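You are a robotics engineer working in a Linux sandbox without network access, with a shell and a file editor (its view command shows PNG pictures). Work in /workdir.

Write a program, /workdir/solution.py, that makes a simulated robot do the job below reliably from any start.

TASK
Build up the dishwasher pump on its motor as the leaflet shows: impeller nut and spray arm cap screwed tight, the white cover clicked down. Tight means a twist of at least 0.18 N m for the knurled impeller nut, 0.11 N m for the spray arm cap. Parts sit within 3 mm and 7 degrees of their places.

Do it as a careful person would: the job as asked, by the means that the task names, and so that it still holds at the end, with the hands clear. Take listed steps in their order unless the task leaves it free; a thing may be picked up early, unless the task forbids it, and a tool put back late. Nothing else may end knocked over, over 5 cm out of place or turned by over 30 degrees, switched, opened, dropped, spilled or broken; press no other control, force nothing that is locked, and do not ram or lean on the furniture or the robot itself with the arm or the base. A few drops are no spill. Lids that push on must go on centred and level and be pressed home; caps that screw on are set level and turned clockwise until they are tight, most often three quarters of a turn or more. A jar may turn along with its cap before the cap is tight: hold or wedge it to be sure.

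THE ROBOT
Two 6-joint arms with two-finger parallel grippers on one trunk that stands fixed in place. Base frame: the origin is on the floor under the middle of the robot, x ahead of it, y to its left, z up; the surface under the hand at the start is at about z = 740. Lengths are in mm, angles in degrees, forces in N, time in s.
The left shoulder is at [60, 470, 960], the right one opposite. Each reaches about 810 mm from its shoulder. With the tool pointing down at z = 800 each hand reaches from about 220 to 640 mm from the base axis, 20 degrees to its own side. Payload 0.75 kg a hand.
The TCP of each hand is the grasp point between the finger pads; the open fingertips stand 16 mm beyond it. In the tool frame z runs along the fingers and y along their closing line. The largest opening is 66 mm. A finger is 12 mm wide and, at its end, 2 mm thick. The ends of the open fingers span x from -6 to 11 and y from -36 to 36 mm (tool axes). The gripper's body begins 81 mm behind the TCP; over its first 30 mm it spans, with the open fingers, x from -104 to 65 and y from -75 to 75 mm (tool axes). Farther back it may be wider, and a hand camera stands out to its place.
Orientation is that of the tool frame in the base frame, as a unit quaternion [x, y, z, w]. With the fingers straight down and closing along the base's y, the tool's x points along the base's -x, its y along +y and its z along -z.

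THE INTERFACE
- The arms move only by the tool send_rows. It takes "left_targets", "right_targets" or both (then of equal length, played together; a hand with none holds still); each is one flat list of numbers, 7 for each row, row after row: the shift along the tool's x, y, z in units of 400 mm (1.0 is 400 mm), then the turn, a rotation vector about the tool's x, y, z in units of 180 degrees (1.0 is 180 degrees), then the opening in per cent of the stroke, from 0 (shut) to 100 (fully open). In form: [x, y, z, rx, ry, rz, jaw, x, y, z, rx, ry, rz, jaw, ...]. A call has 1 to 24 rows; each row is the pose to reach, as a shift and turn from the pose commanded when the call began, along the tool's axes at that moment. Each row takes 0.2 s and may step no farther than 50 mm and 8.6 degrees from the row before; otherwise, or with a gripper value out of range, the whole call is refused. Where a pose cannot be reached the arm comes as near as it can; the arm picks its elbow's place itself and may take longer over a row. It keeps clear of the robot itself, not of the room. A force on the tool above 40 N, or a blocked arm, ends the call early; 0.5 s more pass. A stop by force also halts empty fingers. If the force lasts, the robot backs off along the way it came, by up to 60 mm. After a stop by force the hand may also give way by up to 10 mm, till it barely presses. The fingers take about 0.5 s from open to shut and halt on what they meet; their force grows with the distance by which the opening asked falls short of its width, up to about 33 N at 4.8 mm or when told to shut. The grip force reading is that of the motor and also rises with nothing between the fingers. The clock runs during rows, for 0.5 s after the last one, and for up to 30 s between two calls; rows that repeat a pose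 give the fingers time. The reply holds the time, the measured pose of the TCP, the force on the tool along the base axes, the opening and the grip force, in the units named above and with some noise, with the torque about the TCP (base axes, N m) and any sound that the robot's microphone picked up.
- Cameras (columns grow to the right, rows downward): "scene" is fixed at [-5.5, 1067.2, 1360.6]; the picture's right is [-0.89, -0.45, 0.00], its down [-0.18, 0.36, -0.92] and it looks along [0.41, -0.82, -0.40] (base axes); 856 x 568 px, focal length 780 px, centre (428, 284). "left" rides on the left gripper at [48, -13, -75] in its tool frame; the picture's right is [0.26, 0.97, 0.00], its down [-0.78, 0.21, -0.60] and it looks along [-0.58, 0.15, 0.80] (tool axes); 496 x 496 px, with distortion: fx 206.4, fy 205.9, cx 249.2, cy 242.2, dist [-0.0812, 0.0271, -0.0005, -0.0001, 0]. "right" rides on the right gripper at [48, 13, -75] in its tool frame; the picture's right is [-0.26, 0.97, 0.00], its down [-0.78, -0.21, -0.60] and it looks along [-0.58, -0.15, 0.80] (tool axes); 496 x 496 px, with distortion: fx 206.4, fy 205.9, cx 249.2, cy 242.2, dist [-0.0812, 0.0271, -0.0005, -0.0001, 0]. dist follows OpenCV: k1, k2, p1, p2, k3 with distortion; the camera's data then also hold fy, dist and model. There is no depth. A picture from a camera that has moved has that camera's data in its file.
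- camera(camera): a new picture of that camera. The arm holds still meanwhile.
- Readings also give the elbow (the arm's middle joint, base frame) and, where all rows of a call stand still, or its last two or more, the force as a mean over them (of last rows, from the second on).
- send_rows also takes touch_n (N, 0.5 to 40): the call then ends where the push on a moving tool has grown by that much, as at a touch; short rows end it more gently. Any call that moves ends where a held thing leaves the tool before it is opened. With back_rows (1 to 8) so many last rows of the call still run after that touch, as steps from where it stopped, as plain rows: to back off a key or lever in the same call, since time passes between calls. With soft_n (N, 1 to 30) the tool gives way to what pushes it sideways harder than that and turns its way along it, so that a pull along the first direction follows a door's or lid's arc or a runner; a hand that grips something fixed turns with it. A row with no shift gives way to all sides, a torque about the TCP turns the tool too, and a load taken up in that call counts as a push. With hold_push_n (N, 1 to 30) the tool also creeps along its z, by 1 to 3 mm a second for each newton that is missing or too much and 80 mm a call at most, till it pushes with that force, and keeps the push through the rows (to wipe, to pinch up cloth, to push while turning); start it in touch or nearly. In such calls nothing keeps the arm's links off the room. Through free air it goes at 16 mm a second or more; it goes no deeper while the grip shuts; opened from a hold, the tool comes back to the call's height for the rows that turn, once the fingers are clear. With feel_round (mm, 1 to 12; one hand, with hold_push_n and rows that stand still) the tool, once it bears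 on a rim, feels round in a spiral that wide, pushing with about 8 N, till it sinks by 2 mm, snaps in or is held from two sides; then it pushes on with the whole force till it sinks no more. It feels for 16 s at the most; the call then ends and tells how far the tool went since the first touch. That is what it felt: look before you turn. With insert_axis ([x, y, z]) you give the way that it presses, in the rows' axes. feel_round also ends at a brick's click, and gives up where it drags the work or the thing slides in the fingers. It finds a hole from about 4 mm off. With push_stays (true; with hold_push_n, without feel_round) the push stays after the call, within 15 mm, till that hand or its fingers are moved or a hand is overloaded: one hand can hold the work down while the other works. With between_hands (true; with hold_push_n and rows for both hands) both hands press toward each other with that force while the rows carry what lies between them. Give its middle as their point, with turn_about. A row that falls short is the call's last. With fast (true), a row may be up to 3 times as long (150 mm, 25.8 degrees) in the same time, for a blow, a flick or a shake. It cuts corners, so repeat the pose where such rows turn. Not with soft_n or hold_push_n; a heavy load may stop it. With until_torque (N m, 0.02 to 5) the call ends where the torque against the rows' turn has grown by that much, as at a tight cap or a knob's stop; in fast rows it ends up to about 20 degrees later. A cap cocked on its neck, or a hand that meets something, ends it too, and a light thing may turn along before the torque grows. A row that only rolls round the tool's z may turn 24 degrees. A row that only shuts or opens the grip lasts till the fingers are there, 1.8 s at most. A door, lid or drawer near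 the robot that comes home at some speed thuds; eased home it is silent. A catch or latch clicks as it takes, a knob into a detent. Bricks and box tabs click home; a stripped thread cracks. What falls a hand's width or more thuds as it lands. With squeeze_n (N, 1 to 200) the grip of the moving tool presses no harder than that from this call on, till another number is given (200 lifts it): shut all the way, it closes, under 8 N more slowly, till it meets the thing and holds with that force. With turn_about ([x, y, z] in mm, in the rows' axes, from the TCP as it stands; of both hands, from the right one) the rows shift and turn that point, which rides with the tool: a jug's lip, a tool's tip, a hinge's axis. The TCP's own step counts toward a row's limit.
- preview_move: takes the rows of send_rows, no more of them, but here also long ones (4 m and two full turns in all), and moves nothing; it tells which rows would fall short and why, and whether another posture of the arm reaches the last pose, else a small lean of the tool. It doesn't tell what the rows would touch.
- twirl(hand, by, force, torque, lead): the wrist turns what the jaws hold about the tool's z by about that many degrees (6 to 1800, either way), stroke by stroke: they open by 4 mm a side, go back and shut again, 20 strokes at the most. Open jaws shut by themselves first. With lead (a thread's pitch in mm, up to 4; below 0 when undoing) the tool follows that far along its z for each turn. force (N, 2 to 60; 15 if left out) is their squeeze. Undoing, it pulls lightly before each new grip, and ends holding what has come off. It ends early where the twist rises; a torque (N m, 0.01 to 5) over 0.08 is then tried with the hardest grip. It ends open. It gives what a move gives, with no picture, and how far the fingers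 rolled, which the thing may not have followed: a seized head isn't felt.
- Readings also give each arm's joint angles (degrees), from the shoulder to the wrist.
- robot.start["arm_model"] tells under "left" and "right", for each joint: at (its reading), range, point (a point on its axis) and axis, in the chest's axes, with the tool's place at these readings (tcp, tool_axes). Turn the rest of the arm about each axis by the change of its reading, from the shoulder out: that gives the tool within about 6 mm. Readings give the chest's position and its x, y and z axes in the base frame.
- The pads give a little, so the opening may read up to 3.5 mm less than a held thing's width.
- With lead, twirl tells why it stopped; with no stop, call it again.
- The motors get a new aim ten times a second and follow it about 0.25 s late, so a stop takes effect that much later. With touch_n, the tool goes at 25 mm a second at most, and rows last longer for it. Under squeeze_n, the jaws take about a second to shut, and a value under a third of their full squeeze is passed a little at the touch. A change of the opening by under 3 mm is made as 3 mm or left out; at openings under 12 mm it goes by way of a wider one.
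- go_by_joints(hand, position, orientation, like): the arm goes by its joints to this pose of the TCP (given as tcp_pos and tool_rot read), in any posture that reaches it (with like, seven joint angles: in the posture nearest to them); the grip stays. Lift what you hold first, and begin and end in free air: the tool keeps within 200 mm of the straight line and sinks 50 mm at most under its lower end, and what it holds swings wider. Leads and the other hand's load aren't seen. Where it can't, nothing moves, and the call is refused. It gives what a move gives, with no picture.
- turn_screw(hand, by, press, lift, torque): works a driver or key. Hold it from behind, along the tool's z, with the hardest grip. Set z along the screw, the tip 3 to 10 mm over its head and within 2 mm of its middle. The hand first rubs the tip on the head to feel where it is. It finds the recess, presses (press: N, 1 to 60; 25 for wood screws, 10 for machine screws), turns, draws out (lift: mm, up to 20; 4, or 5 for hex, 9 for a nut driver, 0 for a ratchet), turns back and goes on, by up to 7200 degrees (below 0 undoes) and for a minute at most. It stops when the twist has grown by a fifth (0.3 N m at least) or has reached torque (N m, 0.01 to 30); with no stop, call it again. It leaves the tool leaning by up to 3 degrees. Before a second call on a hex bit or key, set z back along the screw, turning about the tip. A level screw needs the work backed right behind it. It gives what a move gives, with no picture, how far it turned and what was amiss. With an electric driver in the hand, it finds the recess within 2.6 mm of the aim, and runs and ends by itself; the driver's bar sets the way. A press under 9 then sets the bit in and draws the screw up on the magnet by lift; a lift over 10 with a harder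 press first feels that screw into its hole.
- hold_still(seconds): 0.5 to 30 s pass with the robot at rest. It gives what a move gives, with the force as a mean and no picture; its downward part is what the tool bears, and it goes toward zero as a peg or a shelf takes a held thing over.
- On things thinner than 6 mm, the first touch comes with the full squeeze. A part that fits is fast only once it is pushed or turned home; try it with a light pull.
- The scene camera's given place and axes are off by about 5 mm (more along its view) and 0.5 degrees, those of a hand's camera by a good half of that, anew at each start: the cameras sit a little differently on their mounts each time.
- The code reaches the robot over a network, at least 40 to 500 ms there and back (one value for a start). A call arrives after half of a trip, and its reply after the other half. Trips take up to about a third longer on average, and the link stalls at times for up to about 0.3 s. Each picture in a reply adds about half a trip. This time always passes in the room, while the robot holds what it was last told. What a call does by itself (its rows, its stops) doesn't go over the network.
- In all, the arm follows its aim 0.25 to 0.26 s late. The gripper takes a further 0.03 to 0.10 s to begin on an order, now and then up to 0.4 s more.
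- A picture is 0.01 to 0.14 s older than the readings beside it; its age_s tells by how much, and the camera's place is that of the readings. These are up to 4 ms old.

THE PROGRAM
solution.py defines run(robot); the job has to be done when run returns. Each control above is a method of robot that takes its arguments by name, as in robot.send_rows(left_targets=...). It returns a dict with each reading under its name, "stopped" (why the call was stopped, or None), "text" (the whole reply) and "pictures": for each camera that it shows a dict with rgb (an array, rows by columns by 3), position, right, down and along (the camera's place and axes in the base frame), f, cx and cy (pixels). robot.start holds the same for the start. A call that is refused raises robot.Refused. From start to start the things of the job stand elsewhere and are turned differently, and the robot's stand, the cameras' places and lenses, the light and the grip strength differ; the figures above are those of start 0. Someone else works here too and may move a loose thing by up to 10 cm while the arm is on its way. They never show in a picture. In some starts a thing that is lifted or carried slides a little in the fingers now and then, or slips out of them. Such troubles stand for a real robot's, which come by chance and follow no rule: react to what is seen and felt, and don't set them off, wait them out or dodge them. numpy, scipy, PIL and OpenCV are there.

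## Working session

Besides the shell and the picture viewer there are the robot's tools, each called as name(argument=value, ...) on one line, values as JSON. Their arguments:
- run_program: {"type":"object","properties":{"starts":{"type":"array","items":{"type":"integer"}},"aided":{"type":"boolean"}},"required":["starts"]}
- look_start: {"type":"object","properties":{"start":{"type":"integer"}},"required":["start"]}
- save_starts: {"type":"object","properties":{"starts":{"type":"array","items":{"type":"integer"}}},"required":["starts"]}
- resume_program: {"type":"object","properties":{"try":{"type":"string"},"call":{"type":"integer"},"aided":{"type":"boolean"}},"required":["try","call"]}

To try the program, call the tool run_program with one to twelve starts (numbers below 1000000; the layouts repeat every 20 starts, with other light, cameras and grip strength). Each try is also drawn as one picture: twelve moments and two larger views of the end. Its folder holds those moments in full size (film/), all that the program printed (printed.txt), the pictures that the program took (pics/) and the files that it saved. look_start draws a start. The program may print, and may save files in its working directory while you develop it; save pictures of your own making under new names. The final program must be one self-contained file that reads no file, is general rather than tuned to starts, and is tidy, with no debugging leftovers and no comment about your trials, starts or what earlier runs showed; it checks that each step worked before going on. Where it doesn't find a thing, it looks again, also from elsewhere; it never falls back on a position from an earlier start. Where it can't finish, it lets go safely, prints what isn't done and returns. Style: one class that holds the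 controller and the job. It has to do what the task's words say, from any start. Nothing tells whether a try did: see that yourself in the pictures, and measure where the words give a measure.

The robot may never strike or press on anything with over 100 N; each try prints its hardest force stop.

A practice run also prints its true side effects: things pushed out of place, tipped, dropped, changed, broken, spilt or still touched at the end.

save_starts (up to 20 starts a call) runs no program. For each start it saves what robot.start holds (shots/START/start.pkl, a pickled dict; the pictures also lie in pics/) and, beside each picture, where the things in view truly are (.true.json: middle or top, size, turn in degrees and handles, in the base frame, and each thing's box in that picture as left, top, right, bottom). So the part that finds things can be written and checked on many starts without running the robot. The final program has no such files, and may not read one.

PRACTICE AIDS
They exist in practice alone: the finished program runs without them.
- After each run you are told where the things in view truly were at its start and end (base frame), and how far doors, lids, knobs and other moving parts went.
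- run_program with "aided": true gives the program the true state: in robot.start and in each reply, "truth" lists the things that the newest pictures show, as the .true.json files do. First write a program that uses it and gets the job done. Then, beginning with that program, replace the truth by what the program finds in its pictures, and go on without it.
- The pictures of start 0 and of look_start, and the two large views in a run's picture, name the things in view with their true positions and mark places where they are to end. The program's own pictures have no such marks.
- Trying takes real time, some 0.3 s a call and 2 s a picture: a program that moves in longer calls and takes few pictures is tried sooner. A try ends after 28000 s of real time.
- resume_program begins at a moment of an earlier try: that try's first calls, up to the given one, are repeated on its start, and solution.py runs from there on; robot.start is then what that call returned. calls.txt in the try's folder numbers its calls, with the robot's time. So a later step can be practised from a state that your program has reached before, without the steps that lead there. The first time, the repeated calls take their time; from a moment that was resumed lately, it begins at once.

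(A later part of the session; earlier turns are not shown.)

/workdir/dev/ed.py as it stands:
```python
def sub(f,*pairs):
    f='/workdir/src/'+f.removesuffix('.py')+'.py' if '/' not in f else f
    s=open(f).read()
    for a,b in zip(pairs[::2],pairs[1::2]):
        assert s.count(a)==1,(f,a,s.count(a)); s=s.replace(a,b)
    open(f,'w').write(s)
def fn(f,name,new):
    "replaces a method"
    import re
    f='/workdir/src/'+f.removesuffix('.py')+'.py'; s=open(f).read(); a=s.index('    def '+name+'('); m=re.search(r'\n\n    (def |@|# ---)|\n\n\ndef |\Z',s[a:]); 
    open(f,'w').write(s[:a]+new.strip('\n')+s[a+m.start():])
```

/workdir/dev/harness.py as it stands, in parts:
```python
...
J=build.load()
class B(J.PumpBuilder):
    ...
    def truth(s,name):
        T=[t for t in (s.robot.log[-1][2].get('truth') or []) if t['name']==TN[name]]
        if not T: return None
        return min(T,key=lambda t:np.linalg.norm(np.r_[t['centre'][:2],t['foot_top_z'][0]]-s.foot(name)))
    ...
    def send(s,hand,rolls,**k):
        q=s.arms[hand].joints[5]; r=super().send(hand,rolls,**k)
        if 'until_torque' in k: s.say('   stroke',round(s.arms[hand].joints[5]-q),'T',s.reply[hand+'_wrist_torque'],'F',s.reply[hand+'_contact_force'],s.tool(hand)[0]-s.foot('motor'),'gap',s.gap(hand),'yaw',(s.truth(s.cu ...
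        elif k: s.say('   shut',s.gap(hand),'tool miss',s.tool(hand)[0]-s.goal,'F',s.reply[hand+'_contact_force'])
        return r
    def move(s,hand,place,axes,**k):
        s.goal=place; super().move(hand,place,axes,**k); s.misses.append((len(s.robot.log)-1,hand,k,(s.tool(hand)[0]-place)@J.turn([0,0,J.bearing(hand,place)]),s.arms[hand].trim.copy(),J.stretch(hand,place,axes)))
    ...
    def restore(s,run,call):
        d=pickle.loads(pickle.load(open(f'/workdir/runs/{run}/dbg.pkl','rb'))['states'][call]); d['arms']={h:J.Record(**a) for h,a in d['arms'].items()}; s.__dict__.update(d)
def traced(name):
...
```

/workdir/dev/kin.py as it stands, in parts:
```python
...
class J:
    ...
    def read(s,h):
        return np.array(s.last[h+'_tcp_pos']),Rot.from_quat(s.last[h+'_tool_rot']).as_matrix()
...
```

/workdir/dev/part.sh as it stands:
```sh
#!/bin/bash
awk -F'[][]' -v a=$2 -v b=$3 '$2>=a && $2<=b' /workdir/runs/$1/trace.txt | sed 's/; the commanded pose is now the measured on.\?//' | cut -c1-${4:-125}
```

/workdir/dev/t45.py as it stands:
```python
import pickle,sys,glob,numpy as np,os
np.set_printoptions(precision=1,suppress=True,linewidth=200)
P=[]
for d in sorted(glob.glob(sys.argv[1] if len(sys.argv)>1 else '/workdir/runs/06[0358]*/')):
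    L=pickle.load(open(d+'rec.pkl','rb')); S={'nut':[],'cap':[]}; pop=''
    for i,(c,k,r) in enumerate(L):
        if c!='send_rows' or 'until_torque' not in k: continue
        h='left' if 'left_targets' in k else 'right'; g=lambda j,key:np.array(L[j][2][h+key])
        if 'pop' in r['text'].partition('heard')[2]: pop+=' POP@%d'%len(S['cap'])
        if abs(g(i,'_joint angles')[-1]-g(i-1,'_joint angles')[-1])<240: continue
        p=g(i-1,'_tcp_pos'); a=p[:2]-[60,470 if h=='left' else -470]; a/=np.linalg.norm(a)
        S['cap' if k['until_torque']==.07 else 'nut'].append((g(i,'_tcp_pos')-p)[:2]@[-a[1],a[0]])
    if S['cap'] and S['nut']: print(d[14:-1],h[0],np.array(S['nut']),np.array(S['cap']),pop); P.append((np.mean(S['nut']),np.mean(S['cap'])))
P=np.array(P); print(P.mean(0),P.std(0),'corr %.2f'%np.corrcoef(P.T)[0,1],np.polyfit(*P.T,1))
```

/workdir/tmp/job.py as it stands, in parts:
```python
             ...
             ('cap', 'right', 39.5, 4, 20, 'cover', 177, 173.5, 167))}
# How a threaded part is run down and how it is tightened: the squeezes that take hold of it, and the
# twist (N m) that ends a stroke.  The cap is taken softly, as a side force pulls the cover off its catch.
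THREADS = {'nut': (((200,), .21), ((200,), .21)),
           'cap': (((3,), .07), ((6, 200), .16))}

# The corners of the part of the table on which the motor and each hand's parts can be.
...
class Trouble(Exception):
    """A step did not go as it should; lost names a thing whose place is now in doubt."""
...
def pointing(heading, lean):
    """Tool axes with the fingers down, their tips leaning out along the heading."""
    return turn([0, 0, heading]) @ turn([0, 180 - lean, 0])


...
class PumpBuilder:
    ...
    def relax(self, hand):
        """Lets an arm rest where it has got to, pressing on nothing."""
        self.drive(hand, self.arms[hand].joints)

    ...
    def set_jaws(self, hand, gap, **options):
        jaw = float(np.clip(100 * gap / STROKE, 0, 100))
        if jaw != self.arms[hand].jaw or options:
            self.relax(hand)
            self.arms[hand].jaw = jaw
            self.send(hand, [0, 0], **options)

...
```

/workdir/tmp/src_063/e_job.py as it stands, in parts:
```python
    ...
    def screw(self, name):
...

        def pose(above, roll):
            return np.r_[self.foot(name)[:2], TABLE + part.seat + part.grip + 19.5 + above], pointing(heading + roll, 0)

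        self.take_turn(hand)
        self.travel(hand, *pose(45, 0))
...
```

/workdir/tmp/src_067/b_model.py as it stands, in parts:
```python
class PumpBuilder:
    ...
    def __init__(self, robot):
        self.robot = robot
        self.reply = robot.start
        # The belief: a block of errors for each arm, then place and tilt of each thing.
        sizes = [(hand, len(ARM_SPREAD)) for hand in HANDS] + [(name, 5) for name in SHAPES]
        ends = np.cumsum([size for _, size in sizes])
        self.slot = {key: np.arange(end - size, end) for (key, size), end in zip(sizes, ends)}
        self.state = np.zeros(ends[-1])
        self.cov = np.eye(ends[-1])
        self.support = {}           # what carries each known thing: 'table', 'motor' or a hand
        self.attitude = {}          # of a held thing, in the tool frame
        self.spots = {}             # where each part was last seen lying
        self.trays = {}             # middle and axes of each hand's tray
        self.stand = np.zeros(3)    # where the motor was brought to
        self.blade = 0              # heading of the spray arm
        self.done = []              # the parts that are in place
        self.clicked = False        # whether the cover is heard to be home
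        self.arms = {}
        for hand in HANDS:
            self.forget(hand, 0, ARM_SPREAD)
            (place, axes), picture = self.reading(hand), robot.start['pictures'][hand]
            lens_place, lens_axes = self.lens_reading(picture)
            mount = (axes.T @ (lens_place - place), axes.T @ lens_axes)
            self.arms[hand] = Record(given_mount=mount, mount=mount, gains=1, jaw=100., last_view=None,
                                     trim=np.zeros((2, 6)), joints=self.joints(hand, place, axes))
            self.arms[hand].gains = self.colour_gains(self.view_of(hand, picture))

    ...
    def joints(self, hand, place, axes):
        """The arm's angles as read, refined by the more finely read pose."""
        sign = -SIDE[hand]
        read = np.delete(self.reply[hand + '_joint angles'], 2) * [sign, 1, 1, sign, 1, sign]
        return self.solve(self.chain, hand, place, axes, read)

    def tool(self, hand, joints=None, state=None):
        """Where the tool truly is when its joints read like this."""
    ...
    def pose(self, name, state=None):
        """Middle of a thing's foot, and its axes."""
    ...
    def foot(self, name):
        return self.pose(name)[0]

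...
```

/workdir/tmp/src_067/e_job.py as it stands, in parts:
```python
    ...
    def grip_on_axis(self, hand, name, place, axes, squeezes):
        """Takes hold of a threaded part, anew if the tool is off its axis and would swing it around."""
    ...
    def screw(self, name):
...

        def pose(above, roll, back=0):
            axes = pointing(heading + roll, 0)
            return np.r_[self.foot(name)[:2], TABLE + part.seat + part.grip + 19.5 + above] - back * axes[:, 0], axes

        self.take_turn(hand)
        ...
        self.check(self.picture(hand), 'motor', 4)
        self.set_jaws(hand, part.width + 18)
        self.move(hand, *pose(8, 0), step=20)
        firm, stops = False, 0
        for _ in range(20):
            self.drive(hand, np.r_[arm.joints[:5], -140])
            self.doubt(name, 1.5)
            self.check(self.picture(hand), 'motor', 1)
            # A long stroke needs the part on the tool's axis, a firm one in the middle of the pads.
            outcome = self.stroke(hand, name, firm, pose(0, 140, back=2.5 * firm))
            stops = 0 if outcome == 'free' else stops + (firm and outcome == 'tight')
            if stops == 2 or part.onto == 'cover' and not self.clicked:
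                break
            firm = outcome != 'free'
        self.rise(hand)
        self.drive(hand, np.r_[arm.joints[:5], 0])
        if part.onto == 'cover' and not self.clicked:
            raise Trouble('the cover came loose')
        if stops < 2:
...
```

```bash
cd /workdir/dev && export OMP_NUM_THREADS=1 && python3 - <<'E'
from ed import *
sub('a_head','''# How a threaded part is run down and how it is tightened: the squeezes that take hold of it, and the
# twist (N m) that ends a stroke.  The cap is taken softly, as a side force pulls the cover off its catch.
THREADS = {'nut': (((200,), .21), ((200,), .21)),
           'cap': (((3,), .07), ((6, 200), .16))}
''','''# How a threaded part is run down and how it is tightened: the squeezes that take hold of it, the twist
# (N m) that ends a stroke, and how far from the tool's axis toward the middle of the pads it is taken.
# The cap is taken softly, as a side force pulls the cover off its catch.
THREADS = {'nut': (((200,), .21, 0), ((200,), .21, 2)),
           'cap': (((3,), .07, 0), ((6, 200), .16, 0))}
''')
sub('b_model','''                                     trim=np.zeros((2, 6)), joints=self.joints(hand, place, axes))
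''','''                                     trim=np.zeros((2, 6)), off_axis=0., joints=self.joints(hand, place, axes))
''')
fn('e_job','stroke','''    def learn_axis(self, hand, name, place, axes):
        """Corrects the aim by how far a part has swung the tool around in a stroke from this pose."""
        arm, (end, turned) = self.arms[hand], self.tool(hand)
        swing = turned[:, 0] - axes[:, 0]
        felt, seen = (end - place) @ swing / (swing @ swing), (place - self.foot(name))[:2] @ axes[:2, 0]
        arm.off_axis += .4 * (np.clip(felt - seen, -2, 3) - arm.off_axis)

    def stroke(self, hand, name, firm, place, axes):
        """Grips a threaded part and turns it.  Gives how that ended: 'tight', 'slipped' or 'free'.

        A firm stroke is short and slow, and after its stop it gives the part a few degrees more.
        """
        squeezes, twist, aside = THREADS[name][firm]
        self.grip_on_axis(hand, name, place - (self.arms[hand].off_axis + aside) * axes[:, 0], axes, squeezes)
        place, axes = self.tool(hand)
        self.move(hand, place - 2.5 * UP, axes, touching=True)
        place, axes = self.tool(hand)
        stopped = self.send(hand, np.arange(1, 25) * (2 if firm else 12), until_torque=twist)
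        tight = 'torque grew' in (stopped or '')
        if stopped and not tight and 'left the tool' not in stopped:
            raise Trouble(stopped, name)
        if tight and firm:
            self.relax(hand)
            self.send(hand, np.arange(1, 5) * 1.5, until_torque=1.3 * twist)
        outcome = 'tight' if tight else 'slipped' if self.gap(hand) < PARTS[name].width - 4 else 'free'
        if outcome == 'free' and not firm and not stopped:
            self.learn_axis(hand, name, place, axes)
        self.set_jaws(hand, PARTS[name].width + 18)
        return outcome
''')
sub('e_job','''        def pose(above, roll, back=0):
            axes = pointing(heading + roll, 0)
            return np.r_[self.foot(name)[:2], TABLE + part.seat + part.grip + 19.5 + above] - back * axes[:, 0], axes
''','''        def pose(above, roll):
            height = TABLE + part.seat + part.grip + 19.5 + above
            return np.r_[self.foot(name)[:2], height], pointing(heading + roll, 0)
''','''            # A long stroke needs the part on the tool's axis, a firm one in the middle of the pads.
            outcome = self.stroke(hand, name, firm, pose(0, 140, back=2.5 * firm))
''','''            outcome = self.stroke(hand, name, firm, *pose(0, 140))
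''')
E
cd ..; sed -i 's/off_axis=0\., /off_axis=.5, /' src/b_model.py; grep -n "def learn_axis" -B3 -A8 src/e_job.py | head -20; python3 - <<'E'
s=open('/workdir/dev/harness.py').read()
s=s.replace("'yaw',(s.truth(s.cur) or {}).get('yaw'))","'off %.1f'%s.arms[hand].off_axis,'yaw',(s.truth(s.cur) or {}).get('yaw'))")
s=s.replace("d['arms']={h:J.Record(**a) for h,a in d['arms'].items()}; s.__dict__","d['arms']={h:J.Record(**{'off_axis':.5,**a}) for h,a in d['arms'].items()}; s.__dict__")
open('/workdir/dev/harness.py','w').write(s)
E
dev/mk.sh stub; awk 'length>120 {print FILENAME": "FNR}' src/*.py
```

```text
352-        if abs(self.gap(hand) - PARTS[name].width + 1) > 4:
353-            raise Trouble(f'the fingers did not close on the {name}', name)
354-
355:    def learn_axis(self, hand, name, place, axes):
356-        """Corrects the aim by how far a part has swung the tool around in a stroke from this pose."""
357-        arm, (end, turned) = self.arms[hand], self.tool(hand)
358-        swing = turned[:, 0] - axes[:, 0]
359-        felt, seen = (end - place) @ swing / (swing @ swing), (place - self.foot(name))[:2] @ axes[:2, 0]
360-        arm.off_axis += .4 * (np.clip(felt - seen, -2, 3) - arm.off_axis)
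361-
362-    def stroke(self, hand, name, firm, place, axes):
363-        """Grips a threaded part and turns it.  Gives how that ended: 'tight', 'slipped' or 'free'.
3 solution.py
```

run_program(starts=[154,159,140,160,161,162,164,165,166,167,168,169], aided=true)

```text
start 154: the program ran to its end; ended at 1035 s after 893 calls; force stops 0; side effects: none; picture: runs/070_start154/film.png
truly, at the start (base frame, mm): dishwasher pump motor middle [544.0, 40.0, 801.0], turned 69.0 degrees; shaft seal middle [371.0, 220.0, 748.0], turned -89.0 degrees; green drain impeller middle [380.0, 300.0, 758.0], turned -89.0 degrees; pump plate middle [394.0, 411.0, 750.0], turned -89.0 degrees; brass washer middle [441.0, 221.0, 748.0], turned -89.0 degrees; blue wash impeller middle [525.0, 252.0, 754.0], turned -89.0 degrees; mesh filter middle [550.0, 371.0, 766.0], turned 93.0 degrees; red bearing ring middle [420.0, -149.0, 748.0], turned -88.0 degrees; red bearing ring middle [426.0, -262.0, 748.0], turned 119.0 degrees; spray arm middle [443.0, -361.0, 753.0], turned 169.0 degrees; knurled impeller nut middle [605.0, 253.0, 750.0], turned -89.0 degrees; pump cover middle [531.0, -185.0, 795.0], turned -88.0 degrees; spray arm cap middle [342.0, -191.0, 757.0], turned -88.0 degrees; spray arm tray middle [453.0, -248.0, 746.0], turned -88.0 degrees; wide pump tray middle [484.0, 337.0, 746.0], turned -89.0 degrees
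truly, at the end (base frame, mm): dishwasher pump motor middle [350.0, 17.0, 801.0], turned 86.0 degrees; pump plate middle [350.0, 18.0, 816.0], turned -137.0 degrees; mesh filter middle [351.0, 17.0, 809.0], turned 49.0 degrees; red bearing ring middle [350.0, 18.0, 902.0], turned -74.0 degrees; spray arm middle [350.0, 18.0, 889.0], turned -165.0 degrees; pump cover middle [350.0, 17.0, 865.0], turned -60.0 degrees; spray arm cap middle [350.0, 17.0, 920.0], turned -90.0 degrees; wide pump tray middle [484.0, 337.0, 746.0], turned -89.0 degrees; spray arm tray middle [452.0, -248.0, 746.0], turned -88.0 degrees; ginger tin middle [435.0, -685.0, 778.0], turned -95.0 degrees; nutmeg tin middle [515.0, -685.0, 778.0], turned -84.0 degrees
The pump is built up.
calls 894 clock 1035.0 cpu 35

start 159: the program ran to its end; ended at 874 s after 904 calls; force stops 0; side effects: none; picture: runs/070_start159/film.png
truly, at the start (base frame, mm): dishwasher pump motor middle [450.0, 45.0, 801.0], turned 89.0 degrees; shaft seal middle [360.0, 207.0, 748.0], turned -90.0 degrees; green drain impeller middle [345.0, 282.0, 758.0], turned -5.0 degrees; pump plate middle [364.0, 397.0, 750.0], turned 134.0 degrees; brass washer middle [430.0, 207.0, 748.0], turned -90.0 degrees; blue wash impeller middle [515.0, 237.0, 754.0], turned -90.0 degrees; mesh filter middle [529.0, 402.0, 766.0], turned 87.0 degrees; red bearing ring middle [440.0, -126.0, 748.0], turned -88.0 degrees; red bearing ring middle [348.0, -228.0, 748.0], turned -103.0 degrees; spray arm middle [476.0, -309.0, 753.0], turned 2.0 degrees; knurled impeller nut middle [595.0, 237.0, 750.0], turned -90.0 degrees; pump cover middle [551.0, -162.0, 795.0], turned -88.0 degrees; spray arm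 cap middle [361.0, -168.0, 757.0], turned -88.0 degrees; spray arm tray middle [473.0, -224.0, 746.0], turned -88.0 degrees; wide pump tray middle [475.0, 322.0, 746.0], turned -90.0 degrees
truly, at the end (base frame, mm): dishwasher pump motor middle [340.0, 16.0, 801.0], turned 116.0 degrees; mesh filter middle [340.0, 17.0, 809.0], turned 39.0 degrees; red bearing ring middle [340.0, 16.0, 902.0], turned -72.0 degrees; red bearing ring middle [340.0, 16.0, 876.0], turned -72.0 degrees; spray arm middle [340.0, 16.0, 889.0], turned 15.0 degrees; pump cover middle [340.0, 16.0, 865.0], turned -61.0 degrees; spray arm cap middle [340.0, 16.0, 920.0], turned -74.0 degrees; wide pump tray middle [475.0, 322.0, 746.0], turned -90.0 degrees; spray arm tray middle [473.0, -224.0, 746.0], turned -88.0 degrees; ginger tin middle [435.0, -685.0, 778.0], turned -95.0 degrees; nutmeg tin middle [515.0, -685.0, 778.0], turned -84.0 degrees
The pump is built up.
calls 905 clock 874.3 cpu 35

start 140: the program ran to its end; ended at 1377 s after 977 calls; force stops 0; side effects: none; picture: runs/070_start140/film.png
truly, at the start (base frame, mm): dishwasher pump motor middle [613.0, -53.0, 801.0], turned 12.0 degrees; shaft seal middle [410.0, 107.0, 748.0], turned -90.0 degrees; green drain impeller middle [420.0, 187.0, 758.0], turned -90.0 degrees; pump plate middle [435.0, 297.0, 750.0], turned -90.0 degrees; brass washer middle [480.0, 107.0, 748.0], turned -90.0 degrees; blue wash impeller middle [565.0, 137.0, 754.0], turned -90.0 degrees; mesh filter middle [609.0, 304.0, 766.0], turned -16.0 degrees; red bearing ring middle [498.0, -249.0, 748.0], turned -89.0 degrees; red bearing ring middle [464.0, -352.0, 748.0], turned 59.0 degrees; spray arm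 middle [532.0, -434.0, 753.0], turned 1.0 degrees; knurled impeller nut middle [645.0, 137.0, 750.0], turned -90.0 degrees; pump cover middle [609.0, -287.0, 795.0], turned -89.0 degrees; spray arm cap middle [419.0, -291.0, 757.0], turned -89.0 degrees; wide pump tray middle [525.0, 222.0, 746.0], turned -90.0 degrees; spray arm tray middle [530.0, -349.0, 746.0], turned -89.0 degrees
truly, at the end (base frame, mm): dishwasher pump motor middle [396.0, -51.0, 801.0], turned 2.0 degrees; pump plate middle [396.0, -51.0, 816.0], turned -123.0 degrees; blue wash impeller middle [396.0, -51.0, 842.0], turned -114.0 degrees; mesh filter middle [396.0, -52.0, 809.0], turned -54.0 degrees; red bearing ring middle [396.0, -51.0, 902.0], turned -118.0 degrees; red bearing ring middle [396.0, -51.0, 876.0], turned 94.0 degrees; spray arm middle [396.0, -51.0, 889.0], turned 15.0 degrees; knurled impeller nut middle [396.0, -51.0, 858.0], turned -131.0 degrees; pump cover middle [396.0, -51.0, 865.0], turned -56.0 degrees; spray arm cap middle [396.0, -51.0, 920.0], turned -64.0 degrees; spray arm tray middle [530.0, -349.0, 746.0], turned -89.0 degrees; wide pump tray middle [525.0, 222.0, 746.0], turned -90.0 degrees
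The pump is built up.
calls 978 clock 1377.1 cpu 36

start 160: the program ran to its end; ended at 932 s after 1011 calls; force stops 0; side effects: none; picture: runs/070_start160/film.png
truly, at the start (base frame, mm): dishwasher pump motor middle [613.0, -53.0, 801.0], turned 12.0 degrees; shaft seal middle [410.0, 107.0, 748.0], turned -90.0 degrees; green drain impeller middle [420.0, 187.0, 758.0], turned -90.0 degrees; pump plate middle [435.0, 297.0, 750.0], turned -90.0 degrees; brass washer middle [480.0, 107.0, 748.0], turned -90.0 degrees; blue wash impeller middle [565.0, 137.0, 754.0], turned -90.0 degrees; mesh filter middle [609.0, 304.0, 766.0], turned -16.0 degrees; red bearing ring middle [498.0, -249.0, 748.0], turned -89.0 degrees; red bearing ring middle [464.0, -352.0, 748.0], turned 59.0 degrees; spray arm middle [532.0, -434.0, 753.0], turned 1.0 degrees; knurled impeller nut middle [645.0, 137.0, 750.0], turned -90.0 degrees; pump cover middle [609.0, -287.0, 795.0], turned -89.0 degrees; spray arm cap middle [419.0, -291.0, 757.0], turned -89.0 degrees; wide pump tray middle [525.0, 222.0, 746.0], turned -90.0 degrees; spray arm tray middle [530.0, -349.0, 746.0], turned -89.0 degrees
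truly, at the end (base frame, mm): dishwasher pump motor middle [397.0, -53.0, 801.0], turned 8.0 degrees; pump plate middle [397.0, -53.0, 816.0], turned -123.0 degrees; blue wash impeller middle [397.0, -53.0, 842.0], turned -115.0 degrees; mesh filter middle [397.0, -54.0, 809.0], turned -52.0 degrees; red bearing ring middle [397.0, -53.0, 902.0], turned 128.0 degrees; red bearing ring middle [397.0, -53.0, 876.0], turned 95.0 degrees; spray arm middle [397.0, -53.0, 889.0], turned 15.0 degrees; knurled impeller nut middle [397.0, -53.0, 858.0], turned -132.0 degrees; pump cover middle [397.0, -53.0, 865.0], turned -53.0 degrees; spray arm cap middle [397.0, -53.0, 920.0], turned -64.0 degrees; spray arm tray middle [531.0, -349.0, 746.0], turned -89.0 degrees; wide pump tray middle [525.0, 222.0, 746.0], turned -90.0 degrees
38 seal: the motor is not where it was
The pump is built up.
calls 1012 clock 932.2 cpu 36

start 161: the program ran to its end; ended at 1202 s after 922 calls; force stops 0; side effects: none; picture: runs/070_start161/film.png
truly, at the start (base frame, mm): dishwasher pump motor middle [593.0, 70.0, 801.0], turned -84.0 degrees; shaft seal middle [410.0, 207.0, 748.0], turned -90.0 degrees; green drain impeller middle [420.0, 287.0, 758.0], turned -90.0 degrees; pump plate middle [447.0, 389.0, 750.0], turned -70.0 degrees; brass washer middle [480.0, 207.0, 748.0], turned -90.0 degrees; blue wash impeller middle [565.0, 237.0, 754.0], turned -90.0 degrees; mesh filter middle [595.0, 387.0, 766.0], turned -90.0 degrees; red bearing ring middle [503.0, -133.0, 748.0], turned -97.0 degrees; red bearing ring middle [409.0, -240.0, 748.0], turned 59.0 degrees; spray arm middle [511.0, -321.0, 753.0], turned -7.0 degrees; knurled impeller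 nut middle [645.0, 237.0, 750.0], turned -90.0 degrees; pump cover middle [607.0, -186.0, 795.0], turned -97.0 degrees; spray arm cap middle [419.0, -164.0, 757.0], turned -97.0 degrees; spray arm tray middle [521.0, -236.0, 746.0], turned -97.0 degrees; wide pump tray middle [525.0, 322.0, 746.0], turned -90.0 degrees
truly, at the end (base frame, mm): dishwasher pump motor middle [385.0, 45.0, 801.0], turned -65.0 degrees; pump plate middle [385.0, 46.0, 816.0], turned -111.0 degrees; mesh filter middle [386.0, 45.0, 809.0], turned -135.0 degrees; red bearing ring middle [385.0, 45.0, 902.0], turned 38.0 degrees; spray arm middle [385.0, 45.0, 889.0], turned 9.0 degrees; pump cover middle [385.0, 45.0, 865.0], turned -66.0 degrees; spray arm cap middle [385.0, 45.0, 920.0], turned -78.0 degrees; wide pump tray middle [525.0, 322.0, 746.0], turned -90.0 degrees; spray arm tray middle [521.0, -236.0, 746.0], turned -97.0 degrees; ginger tin middle [485.0, -685.0, 778.0], turned -95.0 degrees; nutmeg tin middle [565.0, -685.0, 778.0], turned -84.0 degrees
The pump is built up.
calls 923 clock 1202.2 cpu 36

start 162: the program ran to its end; ended at 1180 s after 1060 calls; force stops 0; side effects: none; picture: runs/070_start162/film.png
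truly, at the start (base frame, mm): dishwasher pump motor middle [407.0, -7.0, 801.0], turned 171.0 degrees; shaft seal middle [282.0, 160.0, 748.0], turned -96.0 degrees; green drain impeller middle [295.0, 248.0, 758.0], turned -60.0 degrees; pump plate middle [304.0, 367.0, 750.0], turned -155.0 degrees; brass washer middle [352.0, 153.0, 748.0], turned -96.0 degrees; blue wash impeller middle [439.0, 175.0, 754.0], turned -96.0 degrees; mesh filter middle [484.0, 322.0, 766.0], turned -96.0 degrees; red bearing ring middle [381.0, -192.0, 748.0], turned -87.0 degrees; red bearing ring middle [414.0, -306.0, 748.0], turned 17.0 degrees; spray arm middle [422.0, -375.0, 753.0], turned 3.0 degrees; knurled impeller nut middle [519.0, 167.0, 750.0], turned -96.0 degrees; pump cover middle [493.0, -225.0, 795.0], turned -87.0 degrees; spray arm cap middle [304.0, -236.0, 757.0], turned -87.0 degrees; wide pump tray middle [408.0, 264.0, 746.0], turned -96.0 degrees; spray arm tray middle [417.0, -290.0, 746.0], turned -87.0 degrees; pump leaflet middle [706.0, 44.0, 873.0], turned -90.0 degrees
truly, at the end (base frame, mm): dishwasher pump motor middle [344.0, -16.0, 801.0], turned 145.0 degrees; pump plate middle [344.0, -15.0, 816.0], turned 168.0 degrees; blue wash impeller middle [344.0, -15.0, 842.0], turned -118.0 degrees; mesh filter middle [344.0, -16.0, 809.0], turned -135.0 degrees; red bearing ring middle [344.0, -16.0, 876.0], turned -68.0 degrees; red bearing ring middle [344.0, -16.0, 902.0], turned 178.0 degrees; spray arm middle [344.0, -16.0, 889.0], turned 22.0 degrees; knurled impeller nut middle [344.0, -16.0, 858.0], turned -152.0 degrees; pump cover middle [344.0, -16.0, 865.0], turned -48.0 degrees; spray arm cap middle [344.0, -16.0, 920.0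], turned -80.0 degrees; spray arm tray middle [417.0, -290.0, 746.0], turned -87.0 degrees; wide pump tray middle [408.0, 264.0, 746.0], turned -96.0 degrees; ginger tin middle [385.0, -735.0, 778.0], turned -95.0 degrees; nutmeg tin middle [465.0, -735.0, 778.0], turned -84.0 degrees; swivel spout middle [650.0, 555.0, 792.0], turned -90.0 degrees; nylon bearing ring middle [555.0, 655.0, 744.0], turned -90.0 degrees
678 lower ring: the lower ring is not where it was
894 cap: the cover came loose
The pump is built up.
calls 1061 clock 1179.6 cpu 38

start 164: the program ran to its end; ended at 3491 s after 2207 calls; force stops 0; side effects: none; picture: runs/070_start164/film.png
truly, at the start (base frame, mm): dishwasher pump motor middle [585.0, 112.0, 801.0], turned -6.0 degrees; shaft seal middle [416.0, 272.0, 748.0], turned -90.0 degrees; green drain impeller middle [427.0, 352.0, 758.0], turned -90.0 degrees; pump plate middle [455.0, 493.0, 750.0], turned 69.0 degrees; brass washer middle [486.0, 272.0, 748.0], turned -90.0 degrees; blue wash impeller middle [571.0, 301.0, 754.0], turned -90.0 degrees; mesh filter middle [629.0, 460.0, 766.0], turned 161.0 degrees; red bearing ring middle [493.0, -86.0, 748.0], turned -88.0 degrees; red bearing ring middle [495.0, -161.0, 748.0], turned -88.0 degrees; spray arm middle [528.0, -270.0, 753.0], turned 2.0 degrees; knurled impeller nut middle [651.0, 301.0, 750.0], turned -90.0 degrees; pump cover middle [604.0, -123.0, 795.0], turned -88.0 degrees; spray arm cap middle [414.0, -128.0, 757.0], turned -88.0 degrees; wide pump tray middle [532.0, 386.0, 746.0], turned -90.0 degrees; spray arm tray middle [526.0, -185.0, 746.0], turned -88.0 degrees
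truly, at the end (base frame, mm): dishwasher pump motor middle [397.0, 51.0, 801.0], turned 48.0 degrees; pump plate middle [397.0, 52.0, 816.0], turned 3.0 degrees; mesh filter middle [397.0, 52.0, 809.0], turned 106.0 degrees; red bearing ring middle [397.0, 51.0, 903.0], turned 118.0 degrees; spray arm middle [397.0, 51.0, 890.0], turned -152.0 degrees; pump cover middle [397.0, 51.0, 866.0], turned 127.0 degrees; spray arm cap middle [397.0, 51.0, 922.0], turned 119.0 degrees; wide pump tray middle [532.0, 386.0, 746.0], turned -90.0 degrees; ginger tin middle [485.0, -635.0, 778.0], turned -95.0 degrees; nutmeg tin middle [565.0, -635.0, 778.0], turned -84.0 degrees; spray arm tray middle [526.0, -185.0, 746.0], turned -88.0 degrees
1051 cap: the cap does not get tight
1294 cap: the cap does not get tight
1631 cap: the cap does not get tight
1903 cap: the cap does not get tight
2200 cap: the cap does not get tight
Giving up: the cap could not be fitted
Not done: cap
calls 2208 clock 3490.7 cpu 63

start 165: the program ran to its end; ended at 1064 s after 878 calls; force stops 0; side effects: none; picture: runs/070_start165/film.png
truly, at the start (base frame, mm): dishwasher pump motor middle [461.0, -49.0, 801.0], turned 144.0 degrees; shaft seal middle [365.0, 116.0, 748.0], turned -90.0 degrees; green drain impeller middle [375.0, 196.0, 758.0], turned -90.0 degrees; pump plate middle [387.0, 334.0, 750.0], turned -164.0 degrees; brass washer middle [435.0, 116.0, 748.0], turned -90.0 degrees; blue wash impeller middle [520.0, 146.0, 754.0], turned -90.0 degrees; mesh filter middle [566.0, 304.0, 766.0], turned -58.0 degrees; red bearing ring middle [431.0, -248.0, 748.0], turned -91.0 degrees; red bearing ring middle [415.0, -373.0, 748.0], turned 89.0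 degrees; spray arm middle [458.0, -433.0, 753.0], turned -1.0 degrees; knurled impeller nut middle [600.0, 147.0, 750.0], turned -90.0 degrees; pump cover middle [540.0, -289.0, 795.0], turned -91.0 degrees; spray arm cap middle [350.0, -287.0, 757.0], turned -91.0 degrees; spray arm tray middle [459.0, -349.0, 746.0], turned -91.0 degrees; wide pump tray middle [480.0, 231.0, 746.0], turned -90.0 degrees
truly, at the end (base frame, mm): dishwasher pump motor middle [344.0, -18.0, 801.0], turned 118.0 degrees; pump plate middle [344.0, -18.0, 816.0], turned 158.0 degrees; blue wash impeller middle [344.0, -18.0, 842.0], turned -115.0 degrees; mesh filter middle [344.0, -19.0, 809.0], turned -97.0 degrees; red bearing ring middle [344.0, -18.0, 876.0], turned -64.0 degrees; red bearing ring middle [344.0, -18.0, 902.0], turned 132.0 degrees; spray arm middle [344.0, -18.0, 889.0], turned 15.0 degrees; knurled impeller nut middle [344.0, -18.0, 858.0], turned -134.0 degrees; pump cover middle [344.0, -18.0, 865.0], turned -54.0 degrees; spray arm cap middle [344.0, -18.0, 920.0], turned -79.0 degrees; spray arm tray middle [459.0, -349.0, 746.0], turned -91.0 degrees; wide pump tray middle [480.0, 231.0, 746.0], turned -90.0 degrees; nylon bearing ring middle [605.0, 605.0, 744.0], turned -90.0 degrees; ginger tin middle [435.0, -785.0, 778.0], turned -95.0 degrees
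The pump is built up.
calls 879 clock 1063.7 cpu 35

start 166: the program ran to its end; ended at 980 s after 909 calls; force stops 0; side effects: none; picture: runs/070_start166/film.png
truly, at the start (base frame, mm): dishwasher pump motor middle [444.0, 47.0, 801.0], turned -112.0 degrees; shaft seal middle [318.0, 221.0, 748.0], turned -90.0 degrees; green drain impeller middle [351.0, 294.0, 758.0], turned 59.0 degrees; pump plate middle [325.0, 427.0, 750.0], turned 42.0 degrees; brass washer middle [388.0, 221.0, 748.0], turned -90.0 degrees; blue wash impeller middle [473.0, 251.0, 754.0], turned -90.0 degrees; mesh filter middle [497.0, 418.0, 766.0], turned -32.0 degrees; red bearing ring middle [376.0, -141.0, 748.0], turned -87.0 degrees; red bearing ring middle [368.0, -258.0, 748.0], turned -174.0 degrees; spray arm middle [414.0, -324.0, 753.0], turned 3.0 degrees; knurled impeller nut middle [553.0, 251.0, 750.0], turned -90.0 degrees; pump cover middle [488.0, -176.0, 795.0], turned -87.0 degrees; spray arm cap middle [298.0, -184.0, 757.0], turned -87.0 degrees; wide pump tray middle [433.0, 336.0, 746.0], turned -90.0 degrees; spray arm tray middle [411.0, -239.0, 746.0], turned -87.0 degrees; pump leaflet middle [720.0, 48.0, 873.0], turned -90.0 degrees
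truly, at the end (base frame, mm): dishwasher pump motor middle [325.0, 10.0, 801.0], turned -92.0 degrees; mesh filter middle [325.0, 10.0, 809.0], turned -82.0 degrees; red bearing ring middle [325.0, 11.0, 902.0], turned -117.0 degrees; red bearing ring middle [325.0, 10.0, 876.0], turned -148.0 degrees; spray arm middle [325.0, 11.0, 889.0], turned 4.0 degrees; pump cover middle [325.0, 10.0, 865.0], turned -61.0 degrees; spray arm cap middle [325.0, 10.0, 920.0], turned -91.0 degrees; wide pump tray middle [433.0, 336.0, 746.0], turned -90.0 degrees; spray arm tray middle [411.0, -239.0, 746.0], turned -87.0 degrees; ginger tin middle [385.0, -685.0, 778.0], turned -95.0 degrees; nutmeg tin middle [465.0, -685.0, 778.0], turned -84.0 degrees; moving label middle [605.0, -665.0, 815.0], turned -90.0 degrees
The pump is built up.
calls 910 clock 980.1 cpu 36

start 167: the program ran to its end; ended at 1207 s after 920 calls; force stops 0; side effects: none; picture: runs/070_start167/film.png
truly, at the start (base frame, mm): dishwasher pump motor middle [484.0, 35.0, 801.0], turned 83.0 degrees; shaft seal middle [326.0, 173.0, 748.0], turned -89.0 degrees; green drain impeller middle [358.0, 258.0, 758.0], turned -153.0 degrees; pump plate middle [332.0, 392.0, 750.0], turned 12.0 degrees; brass washer middle [396.0, 174.0, 748.0], turned -89.0 degrees; blue wash impeller middle [480.0, 205.0, 754.0], turned -89.0 degrees; mesh filter middle [529.0, 367.0, 766.0], turned 158.0 degrees; red bearing ring middle [391.0, -140.0, 748.0], turned -92.0 degrees; red bearing ring middle [375.0, -231.0, 748.0], turned 49.0 degrees; spray arm middle [415.0, -326.0, 753.0], turned -2.0 degrees; knurled impeller nut middle [560.0, 205.0, 750.0], turned -89.0 degrees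; pump cover middle [500.0, -183.0, 795.0], turned -92.0 degrees; spray arm cap middle [310.0, -177.0, 757.0], turned -92.0 degrees; wide pump tray middle [440.0, 289.0, 746.0], turned -89.0 degrees; spray arm tray middle [418.0, -241.0, 746.0], turned -92.0 degrees; pump leaflet middle [720.0, 48.0, 873.0], turned -90.0 degrees
truly, at the end (base frame, mm): dishwasher pump motor middle [329.0, 17.0, 801.0], turned 123.0 degrees; mesh filter middle [329.0, 17.0, 809.0], turned 113.0 degrees; red bearing ring middle [329.0, 17.0, 902.0], turned -76.0 degrees; red bearing ring middle [329.0, 17.0, 876.0], turned 73.0 degrees; spray arm middle [329.0, 17.0, 889.0], turned 15.0 degrees; pump cover middle [329.0, 17.0, 865.0], turned -64.0 degrees; spray arm cap middle [329.0, 17.0, 920.0], turned -94.0 degrees; wide pump tray middle [440.0, 289.0, 746.0], turned -89.0 degrees; spray arm tray middle [418.0, -241.0, 746.0], turned -92.0 degrees; ginger tin middle [385.0, -685.0, 778.0], turned -95.0 degrees; nutmeg tin middle [465.0, -685.0, 778.0], turned -84.0 degrees; moving label middle [605.0, -665.0, 815.0], turned -90.0 degrees; swivel spout middle [650.0, 605.0, 792.0], turned -90.0 degrees
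190 plate: the plate is not where it was
The pump is built up.
calls 921 clock 1206.7 cpu 35

start 168: the program ran to its end; ended at 1195 s after 879 calls; force stops 0; side effects: none; picture: runs/070_start168/film.png
truly, at the start (base frame, mm): dishwasher pump motor middle [372.0, 12.0, 801.0], turned -97.0 degrees; shaft seal middle [321.0, 179.0, 748.0], turned -91.0 degrees; green drain impeller middle [391.0, 270.0, 758.0], turned -63.0 degrees; pump plate middle [366.0, 398.0, 750.0], turned -50.0 degrees; brass washer middle [391.0, 177.0, 748.0], turned -91.0 degrees; blue wash impeller middle [476.0, 205.0, 754.0], turned -91.0 degrees; mesh filter middle [510.0, 354.0, 766.0], turned -91.0 degrees; red bearing ring middle [373.0, -165.0, 748.0], turned -91.0 degrees; red bearing ring middle [322.0, -278.0, 748.0], turned 25.0 degrees; spray arm middle [399.0, -351.0, 753.0], turned -1.0 degrees; knurled impeller nut middle [556.0, 203.0, 750.0], turned -91.0 degrees; pump cover middle [482.0, -208.0, 795.0], turned -91.0 degrees; spray arm cap middle [292.0, -204.0, 757.0], turned -91.0 degrees; wide pump tray middle [439.0, 291.0, 746.0], turned -91.0 degrees; spray arm tray middle [401.0, -266.0, 746.0], turned -91.0 degrees; pump leaflet middle [720.0, -2.0, 873.0], turned -90.0 degrees
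truly, at the end (base frame, mm): dishwasher pump motor middle [338.0, 14.0, 801.0], turned -84.0 degrees; mesh filter middle [338.0, 13.0, 809.0], turned -133.0 degrees; red bearing ring middle [338.0, 13.0, 876.0], turned -75.0 degrees; red bearing ring middle [338.0, 14.0, 902.0], turned 49.0 degrees; spray arm middle [338.0, 14.0, 889.0], turned 16.0 degrees; pump cover middle [338.0, 14.0, 865.0], turned -63.0 degrees; spray arm cap middle [338.0, 14.0, 920.0], turned -99.0 degrees; spray arm tray middle [401.0, -266.0, 746.0], turned -91.0 degrees; wide pump tray middle [439.0, 291.0, 746.0], turned -91.0 degrees; ginger tin middle [385.0, -735.0, 778.0], turned -95.0 degrees; nutmeg tin middle [465.0, -735.0, 778.0], turned -84.0 degrees; swivel spout middle [650.0, 555.0, 792.0], turned -90.0 degrees; nylon bearing ring middle [555.0, 655.0, 744.0], turned -90.0 degrees
The pump is built up.
calls 880 clock 1194.8 cpu 35

start 169: the program ran to its end; ended at 483 s after 521 calls; force stops 0; side effects: none; picture: runs/070_start169/film.png
truly, at the start (base frame, mm): dishwasher pump motor middle [505.0, -94.0, 801.0], turned 87.0 degrees; shaft seal middle [365.0, 66.0, 748.0], turned -90.0 degrees; green drain impeller middle [391.0, 154.0, 758.0], turned -71.0 degrees; pump plate middle [381.0, 269.0, 750.0], turned 31.0 degrees; brass washer middle [435.0, 65.0, 748.0], turned -90.0 degrees; blue wash impeller middle [520.0, 95.0, 754.0], turned -90.0 degrees; mesh filter middle [552.0, 258.0, 766.0], turned 40.0 degrees; red bearing ring middle [435.0, -293.0, 748.0], turned -88.0 degrees; red bearing ring middle [407.0, -404.0, 748.0], turned 163.0 degrees; spray arm middle [471.0, -477.0, 753.0], turned 2.0 degrees; knurled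 impeller nut middle [600.0, 94.0, 750.0], turned -90.0 degrees; pump cover middle [546.0, -330.0, 795.0], turned -88.0 degrees; spray arm cap middle [357.0, -335.0, 757.0], turned -88.0 degrees; wide pump tray middle [481.0, 180.0, 746.0], turned -90.0 degrees; spray arm tray middle [468.0, -392.0, 746.0], turned -88.0 degrees
truly, at the end (base frame, mm): dishwasher pump motor middle [340.0, -54.0, 801.0], turned 39.0 degrees; pump plate middle [340.0, -55.0, 816.0], turned 1.0 degrees; blue wash impeller middle [340.0, -54.0, 842.0], turned -113.0 degrees; mesh filter middle [552.0, 258.0, 766.0], turned 40.0 degrees; red bearing ring middle [435.0, -293.0, 748.0], turned -88.0 degrees; red bearing ring middle [407.0, -404.0, 748.0], turned 163.0 degrees; spray arm middle [471.0, -477.0, 753.0], turned 2.0 degrees; knurled impeller nut middle [412.0, -25.0, 746.0], turned -156.0 degrees; pump cover middle [546.0, -330.0, 795.0], turned -88.0 degrees; spray arm cap middle [357.0, -335.0, 757.0], turned -88.0 degrees; spray arm tray middle [468.0, -392.0, 746.0], turned -88.0 degrees; wide pump tray middle [481.0, 180.0, 746.0], turned -90.0 degrees; nylon bearing ring middle [605.0, 555.0, 744.0], turned -90.0 degrees; swivel spout middle [700.0, 455.0, 792.0], turned -90.0 degrees; nylon bearing ring middle [605.0, 630.0, 744.0], turned -90.0 degrees
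351 nut: stopped (left hand): the held thing left the tool; the commanded pose is now the measured one
380 nut: a move was refused: it found no way there; nothing moved
452 nut: the motor is nowhere to be seen
485 nut: the motor is nowhere to be seen
517 nut: the motor is nowhere to be seen
Giving up: the nut could not be fitted
Not done: nut, filter, cover, lower ring, spray arm, upper ring, cap
calls 521 clock 482.5 cpu 47
```

```bash
cd /workdir; grep -nE "snap|pop|click_down|press_cover|centre_cover|screw|TROUBLE|   cover" runs/070_start164/trace.txt | cut -d: -f2- | cut -c1-150 | head -24; dev/part.sh 070_start164 770 900 150 | head -60
```

```text
[362] screw nut
[585] click_down
[595] press_cover left
[607]   STOP  ['heard: snap']
[610]    cover 0.4 0.4 74.8 t0.2 (0 0 74 t0)
[794] screw cap
[1051] TROUBLE the cap does not get tight
[1063] screw cap
[1294] TROUBLE the cap does not get tight
[1364] screw cap
[1631] TROUBLE the cap does not get tight
[1643] screw cap
[1903] TROUBLE the cap does not get tight
[1915] screw cap
[2200] TROUBLE the cap does not get tight
[771]   15.1 -181.7 37.8 t0.3 (16 -181 38 t0) .67 m.00 g38.2 Fz-2
[778]   0.0 -0.0 194.2 t0.6 (1 1 194 t1) .54 m.77 g38.0 Fz-1 SHIFT[-0.3 -0.4 -2.3]0.11>0.52
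[780]   0.3 0.0 182.7 t0.1 (1 1 182 t0) .54 m.75 g38.0 Fz1 ->186
[782]   0.4 0.5 178.3 t0.0 (1 1 178 t0) .55 m.74 g38.0 Fz2 ->180
[784]   -0.5 -0.7 173.0 t0.3 (1 0 173 t0) .49 m.72 g38.2 Fz-2 ->175
[786]   0.3 0.4 173.2 t0.4 (2 2 173 t0) .48 m.71 g38.0 Fz6 ->174
[791] check_seat right cap 173.5
[794]   -0.1 -0.1 173.2 t0.0 (2 2 173 t0) .61 m.76 g66.0 Fz-0
[794] screw cap
[804]   -0.1 0.1 173.1 t0.0 (2 2 173 t0) .68 m.70 g66.0 Fz-2
[810]   0.2 0.0 171.6 t0.8 (2 2 173 t0) .63 m.74 g57.2 Fz-1
[813]    shut 38.4 tool miss [-0.7 -0.7  0.9] F [-0.1, 0.7, 0.1]
[815]    stroke 288 T [0.06, 0.01, 0.04] F [-0.4, -0.5, 1.2] [ -1.5   0.8 185.7] gap 38.4 off 0.9 yaw -3.0
[819]   0.4 -0.2 171.6 t0.5 (0 0 173 t0) .59 m.45 g57.6 Fz1
[822]    shut 39.6 tool miss [ 0.  -0.7  0.9] F [1.9, -1.9, 1.6]
[824]    stroke 287 T [-0.11, -0.05, 0.01] F [-3.2, 3.6, 0.0] [  0.1   0.5 185.5] gap 39.6 off 0.2 yaw 71.0
[828]   0.5 -0.3 170.7 t0.8 (0 0 172 t0) .60 m.51 g57.6 Fz-0
[832]    shut 38.8 tool miss [-0.  -0.4  1.5] F [0.8, -0.8, -0.4]
[834]    stroke 287 T [0.0, 0.0, 0.03] F [2.1, -2.2, 2.3] [  1.1   0.5 185.8] gap 38.4 off 0.0 yaw 148.0
[838]   0.8 -0.6 169.5 t0.5 (1 0 170 t0) .60 m.67 g57.6 Fz-1
[842]    shut 39.6 tool miss [-0.4 -0.3  3.8] F [0.5, -0.3, 0.6]
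[844]    stroke 288 T [0.08, 0.03, 0.03] F [1.1, -1.5, 1.1] [  0.8   0.6 188.3] gap 39.8 off 0.1 yaw -138.0
[848]   0.6 -0.8 169.2 t0.6 (0 0 170 t0) .62 m.49 g57.6 Fz0
[855]    shut 38.6 tool miss [ 0.6 -1.4  4.6] F [-1.8, 1.4, -0.3]
[864]    shut 38.6 tool miss [ 1.   1.  -1.8] F [3.7, -2.9, 1.6]
[873]    shut 38.6 tool miss [0.2 0.1 1. ] F [2.1, -2.8, 3.5]
[875]    stroke 288 T [-0.04, -0.03, 0.03] F [-1.7, 1.0, 0.1] [  0.5   0.6 185.6] gap 38.4 off 0.2 yaw -63.0
[879]   0.8 -0.8 167.8 t0.4 (1 0 168 t0) .64 m.72 g57.6 Fz-1
[883]    shut 39.6 tool miss [ 0.1 -0.1 -1. ] F [0.0, -0.5, -0.3]
[885]    stroke 288 T [-0.01, -0.03, 0.05] F [-0.5, 0.6, 0.4] [  1.3   0.6 183.4] gap 39.6 off 0.3 yaw 13.0
[889]   0.6 -0.8 167.8 t0.4 (0 0 168 t0) .64 m.50 g57.6 Fz1
[894]    shut 38.4 tool miss [ 0.2 -0.1  0.3] F [-0.4, 0.5, 0.3]
[896]    stroke 287 T [-0.08, -0.02, 0.05] F [0.8, -1.4, 4.2] [  1.6   0.1 185.4] gap 38.4 off 0.4 yaw 88.0
[900]   0.7 -0.8 167.8 t0.7 (0 0 168 t0) .63 m.62 g57.6 Fz1
```

```bash
cd /workdir && dev/part.sh 070_start169 335 521 130 | head -70
```

```text
[339]   260.0 147.5 4.4 t0.0 (260 148 4 t0) .65 m.00 g44.9 Fz1
[343]    shut 25.0 tool miss [ 0.  -0.1 -0.2] F [1.7, -0.1, 0.1]
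[346]   258.6 148.2 39.2 t0.3 (259 148 38 t0) .65 m.00 g25.0 Fz-2
[351]   STOP stopped (left hand): the held thing left the tool ['heard: thud']
[351] TROUBLE stopped (left hand): the held thing left the tool
[356] search nut
[363]   72.3 27.9 0.0 t0.0 (72 29 0 t0) .73 m.74 g65.5 Fz-2
[363] found 72.3 27.9 0.0 t0.0 (72 29 0 t0)
[363] pick nut 1
[363] close_on left head -159 lean 40
[369]   72.9 28.9 0.8 t0.6 (72 29 0 t0) .47 m.61 g65.5 Fz0
[375]   73.4 29.4 0.9 t0.8 (72 29 0 t0) .45 m.47 g44.9 Fz30
[380] TROUBLE a move was refused: it found no way there; nothing moved
[383] survey
[420] search motor
[452] TROUBLE the motor is nowhere to be seen
[452] search motor
[485] TROUBLE the motor is nowhere to be seen
[485] search motor
[517] TROUBLE the motor is nowhere to be seen
```

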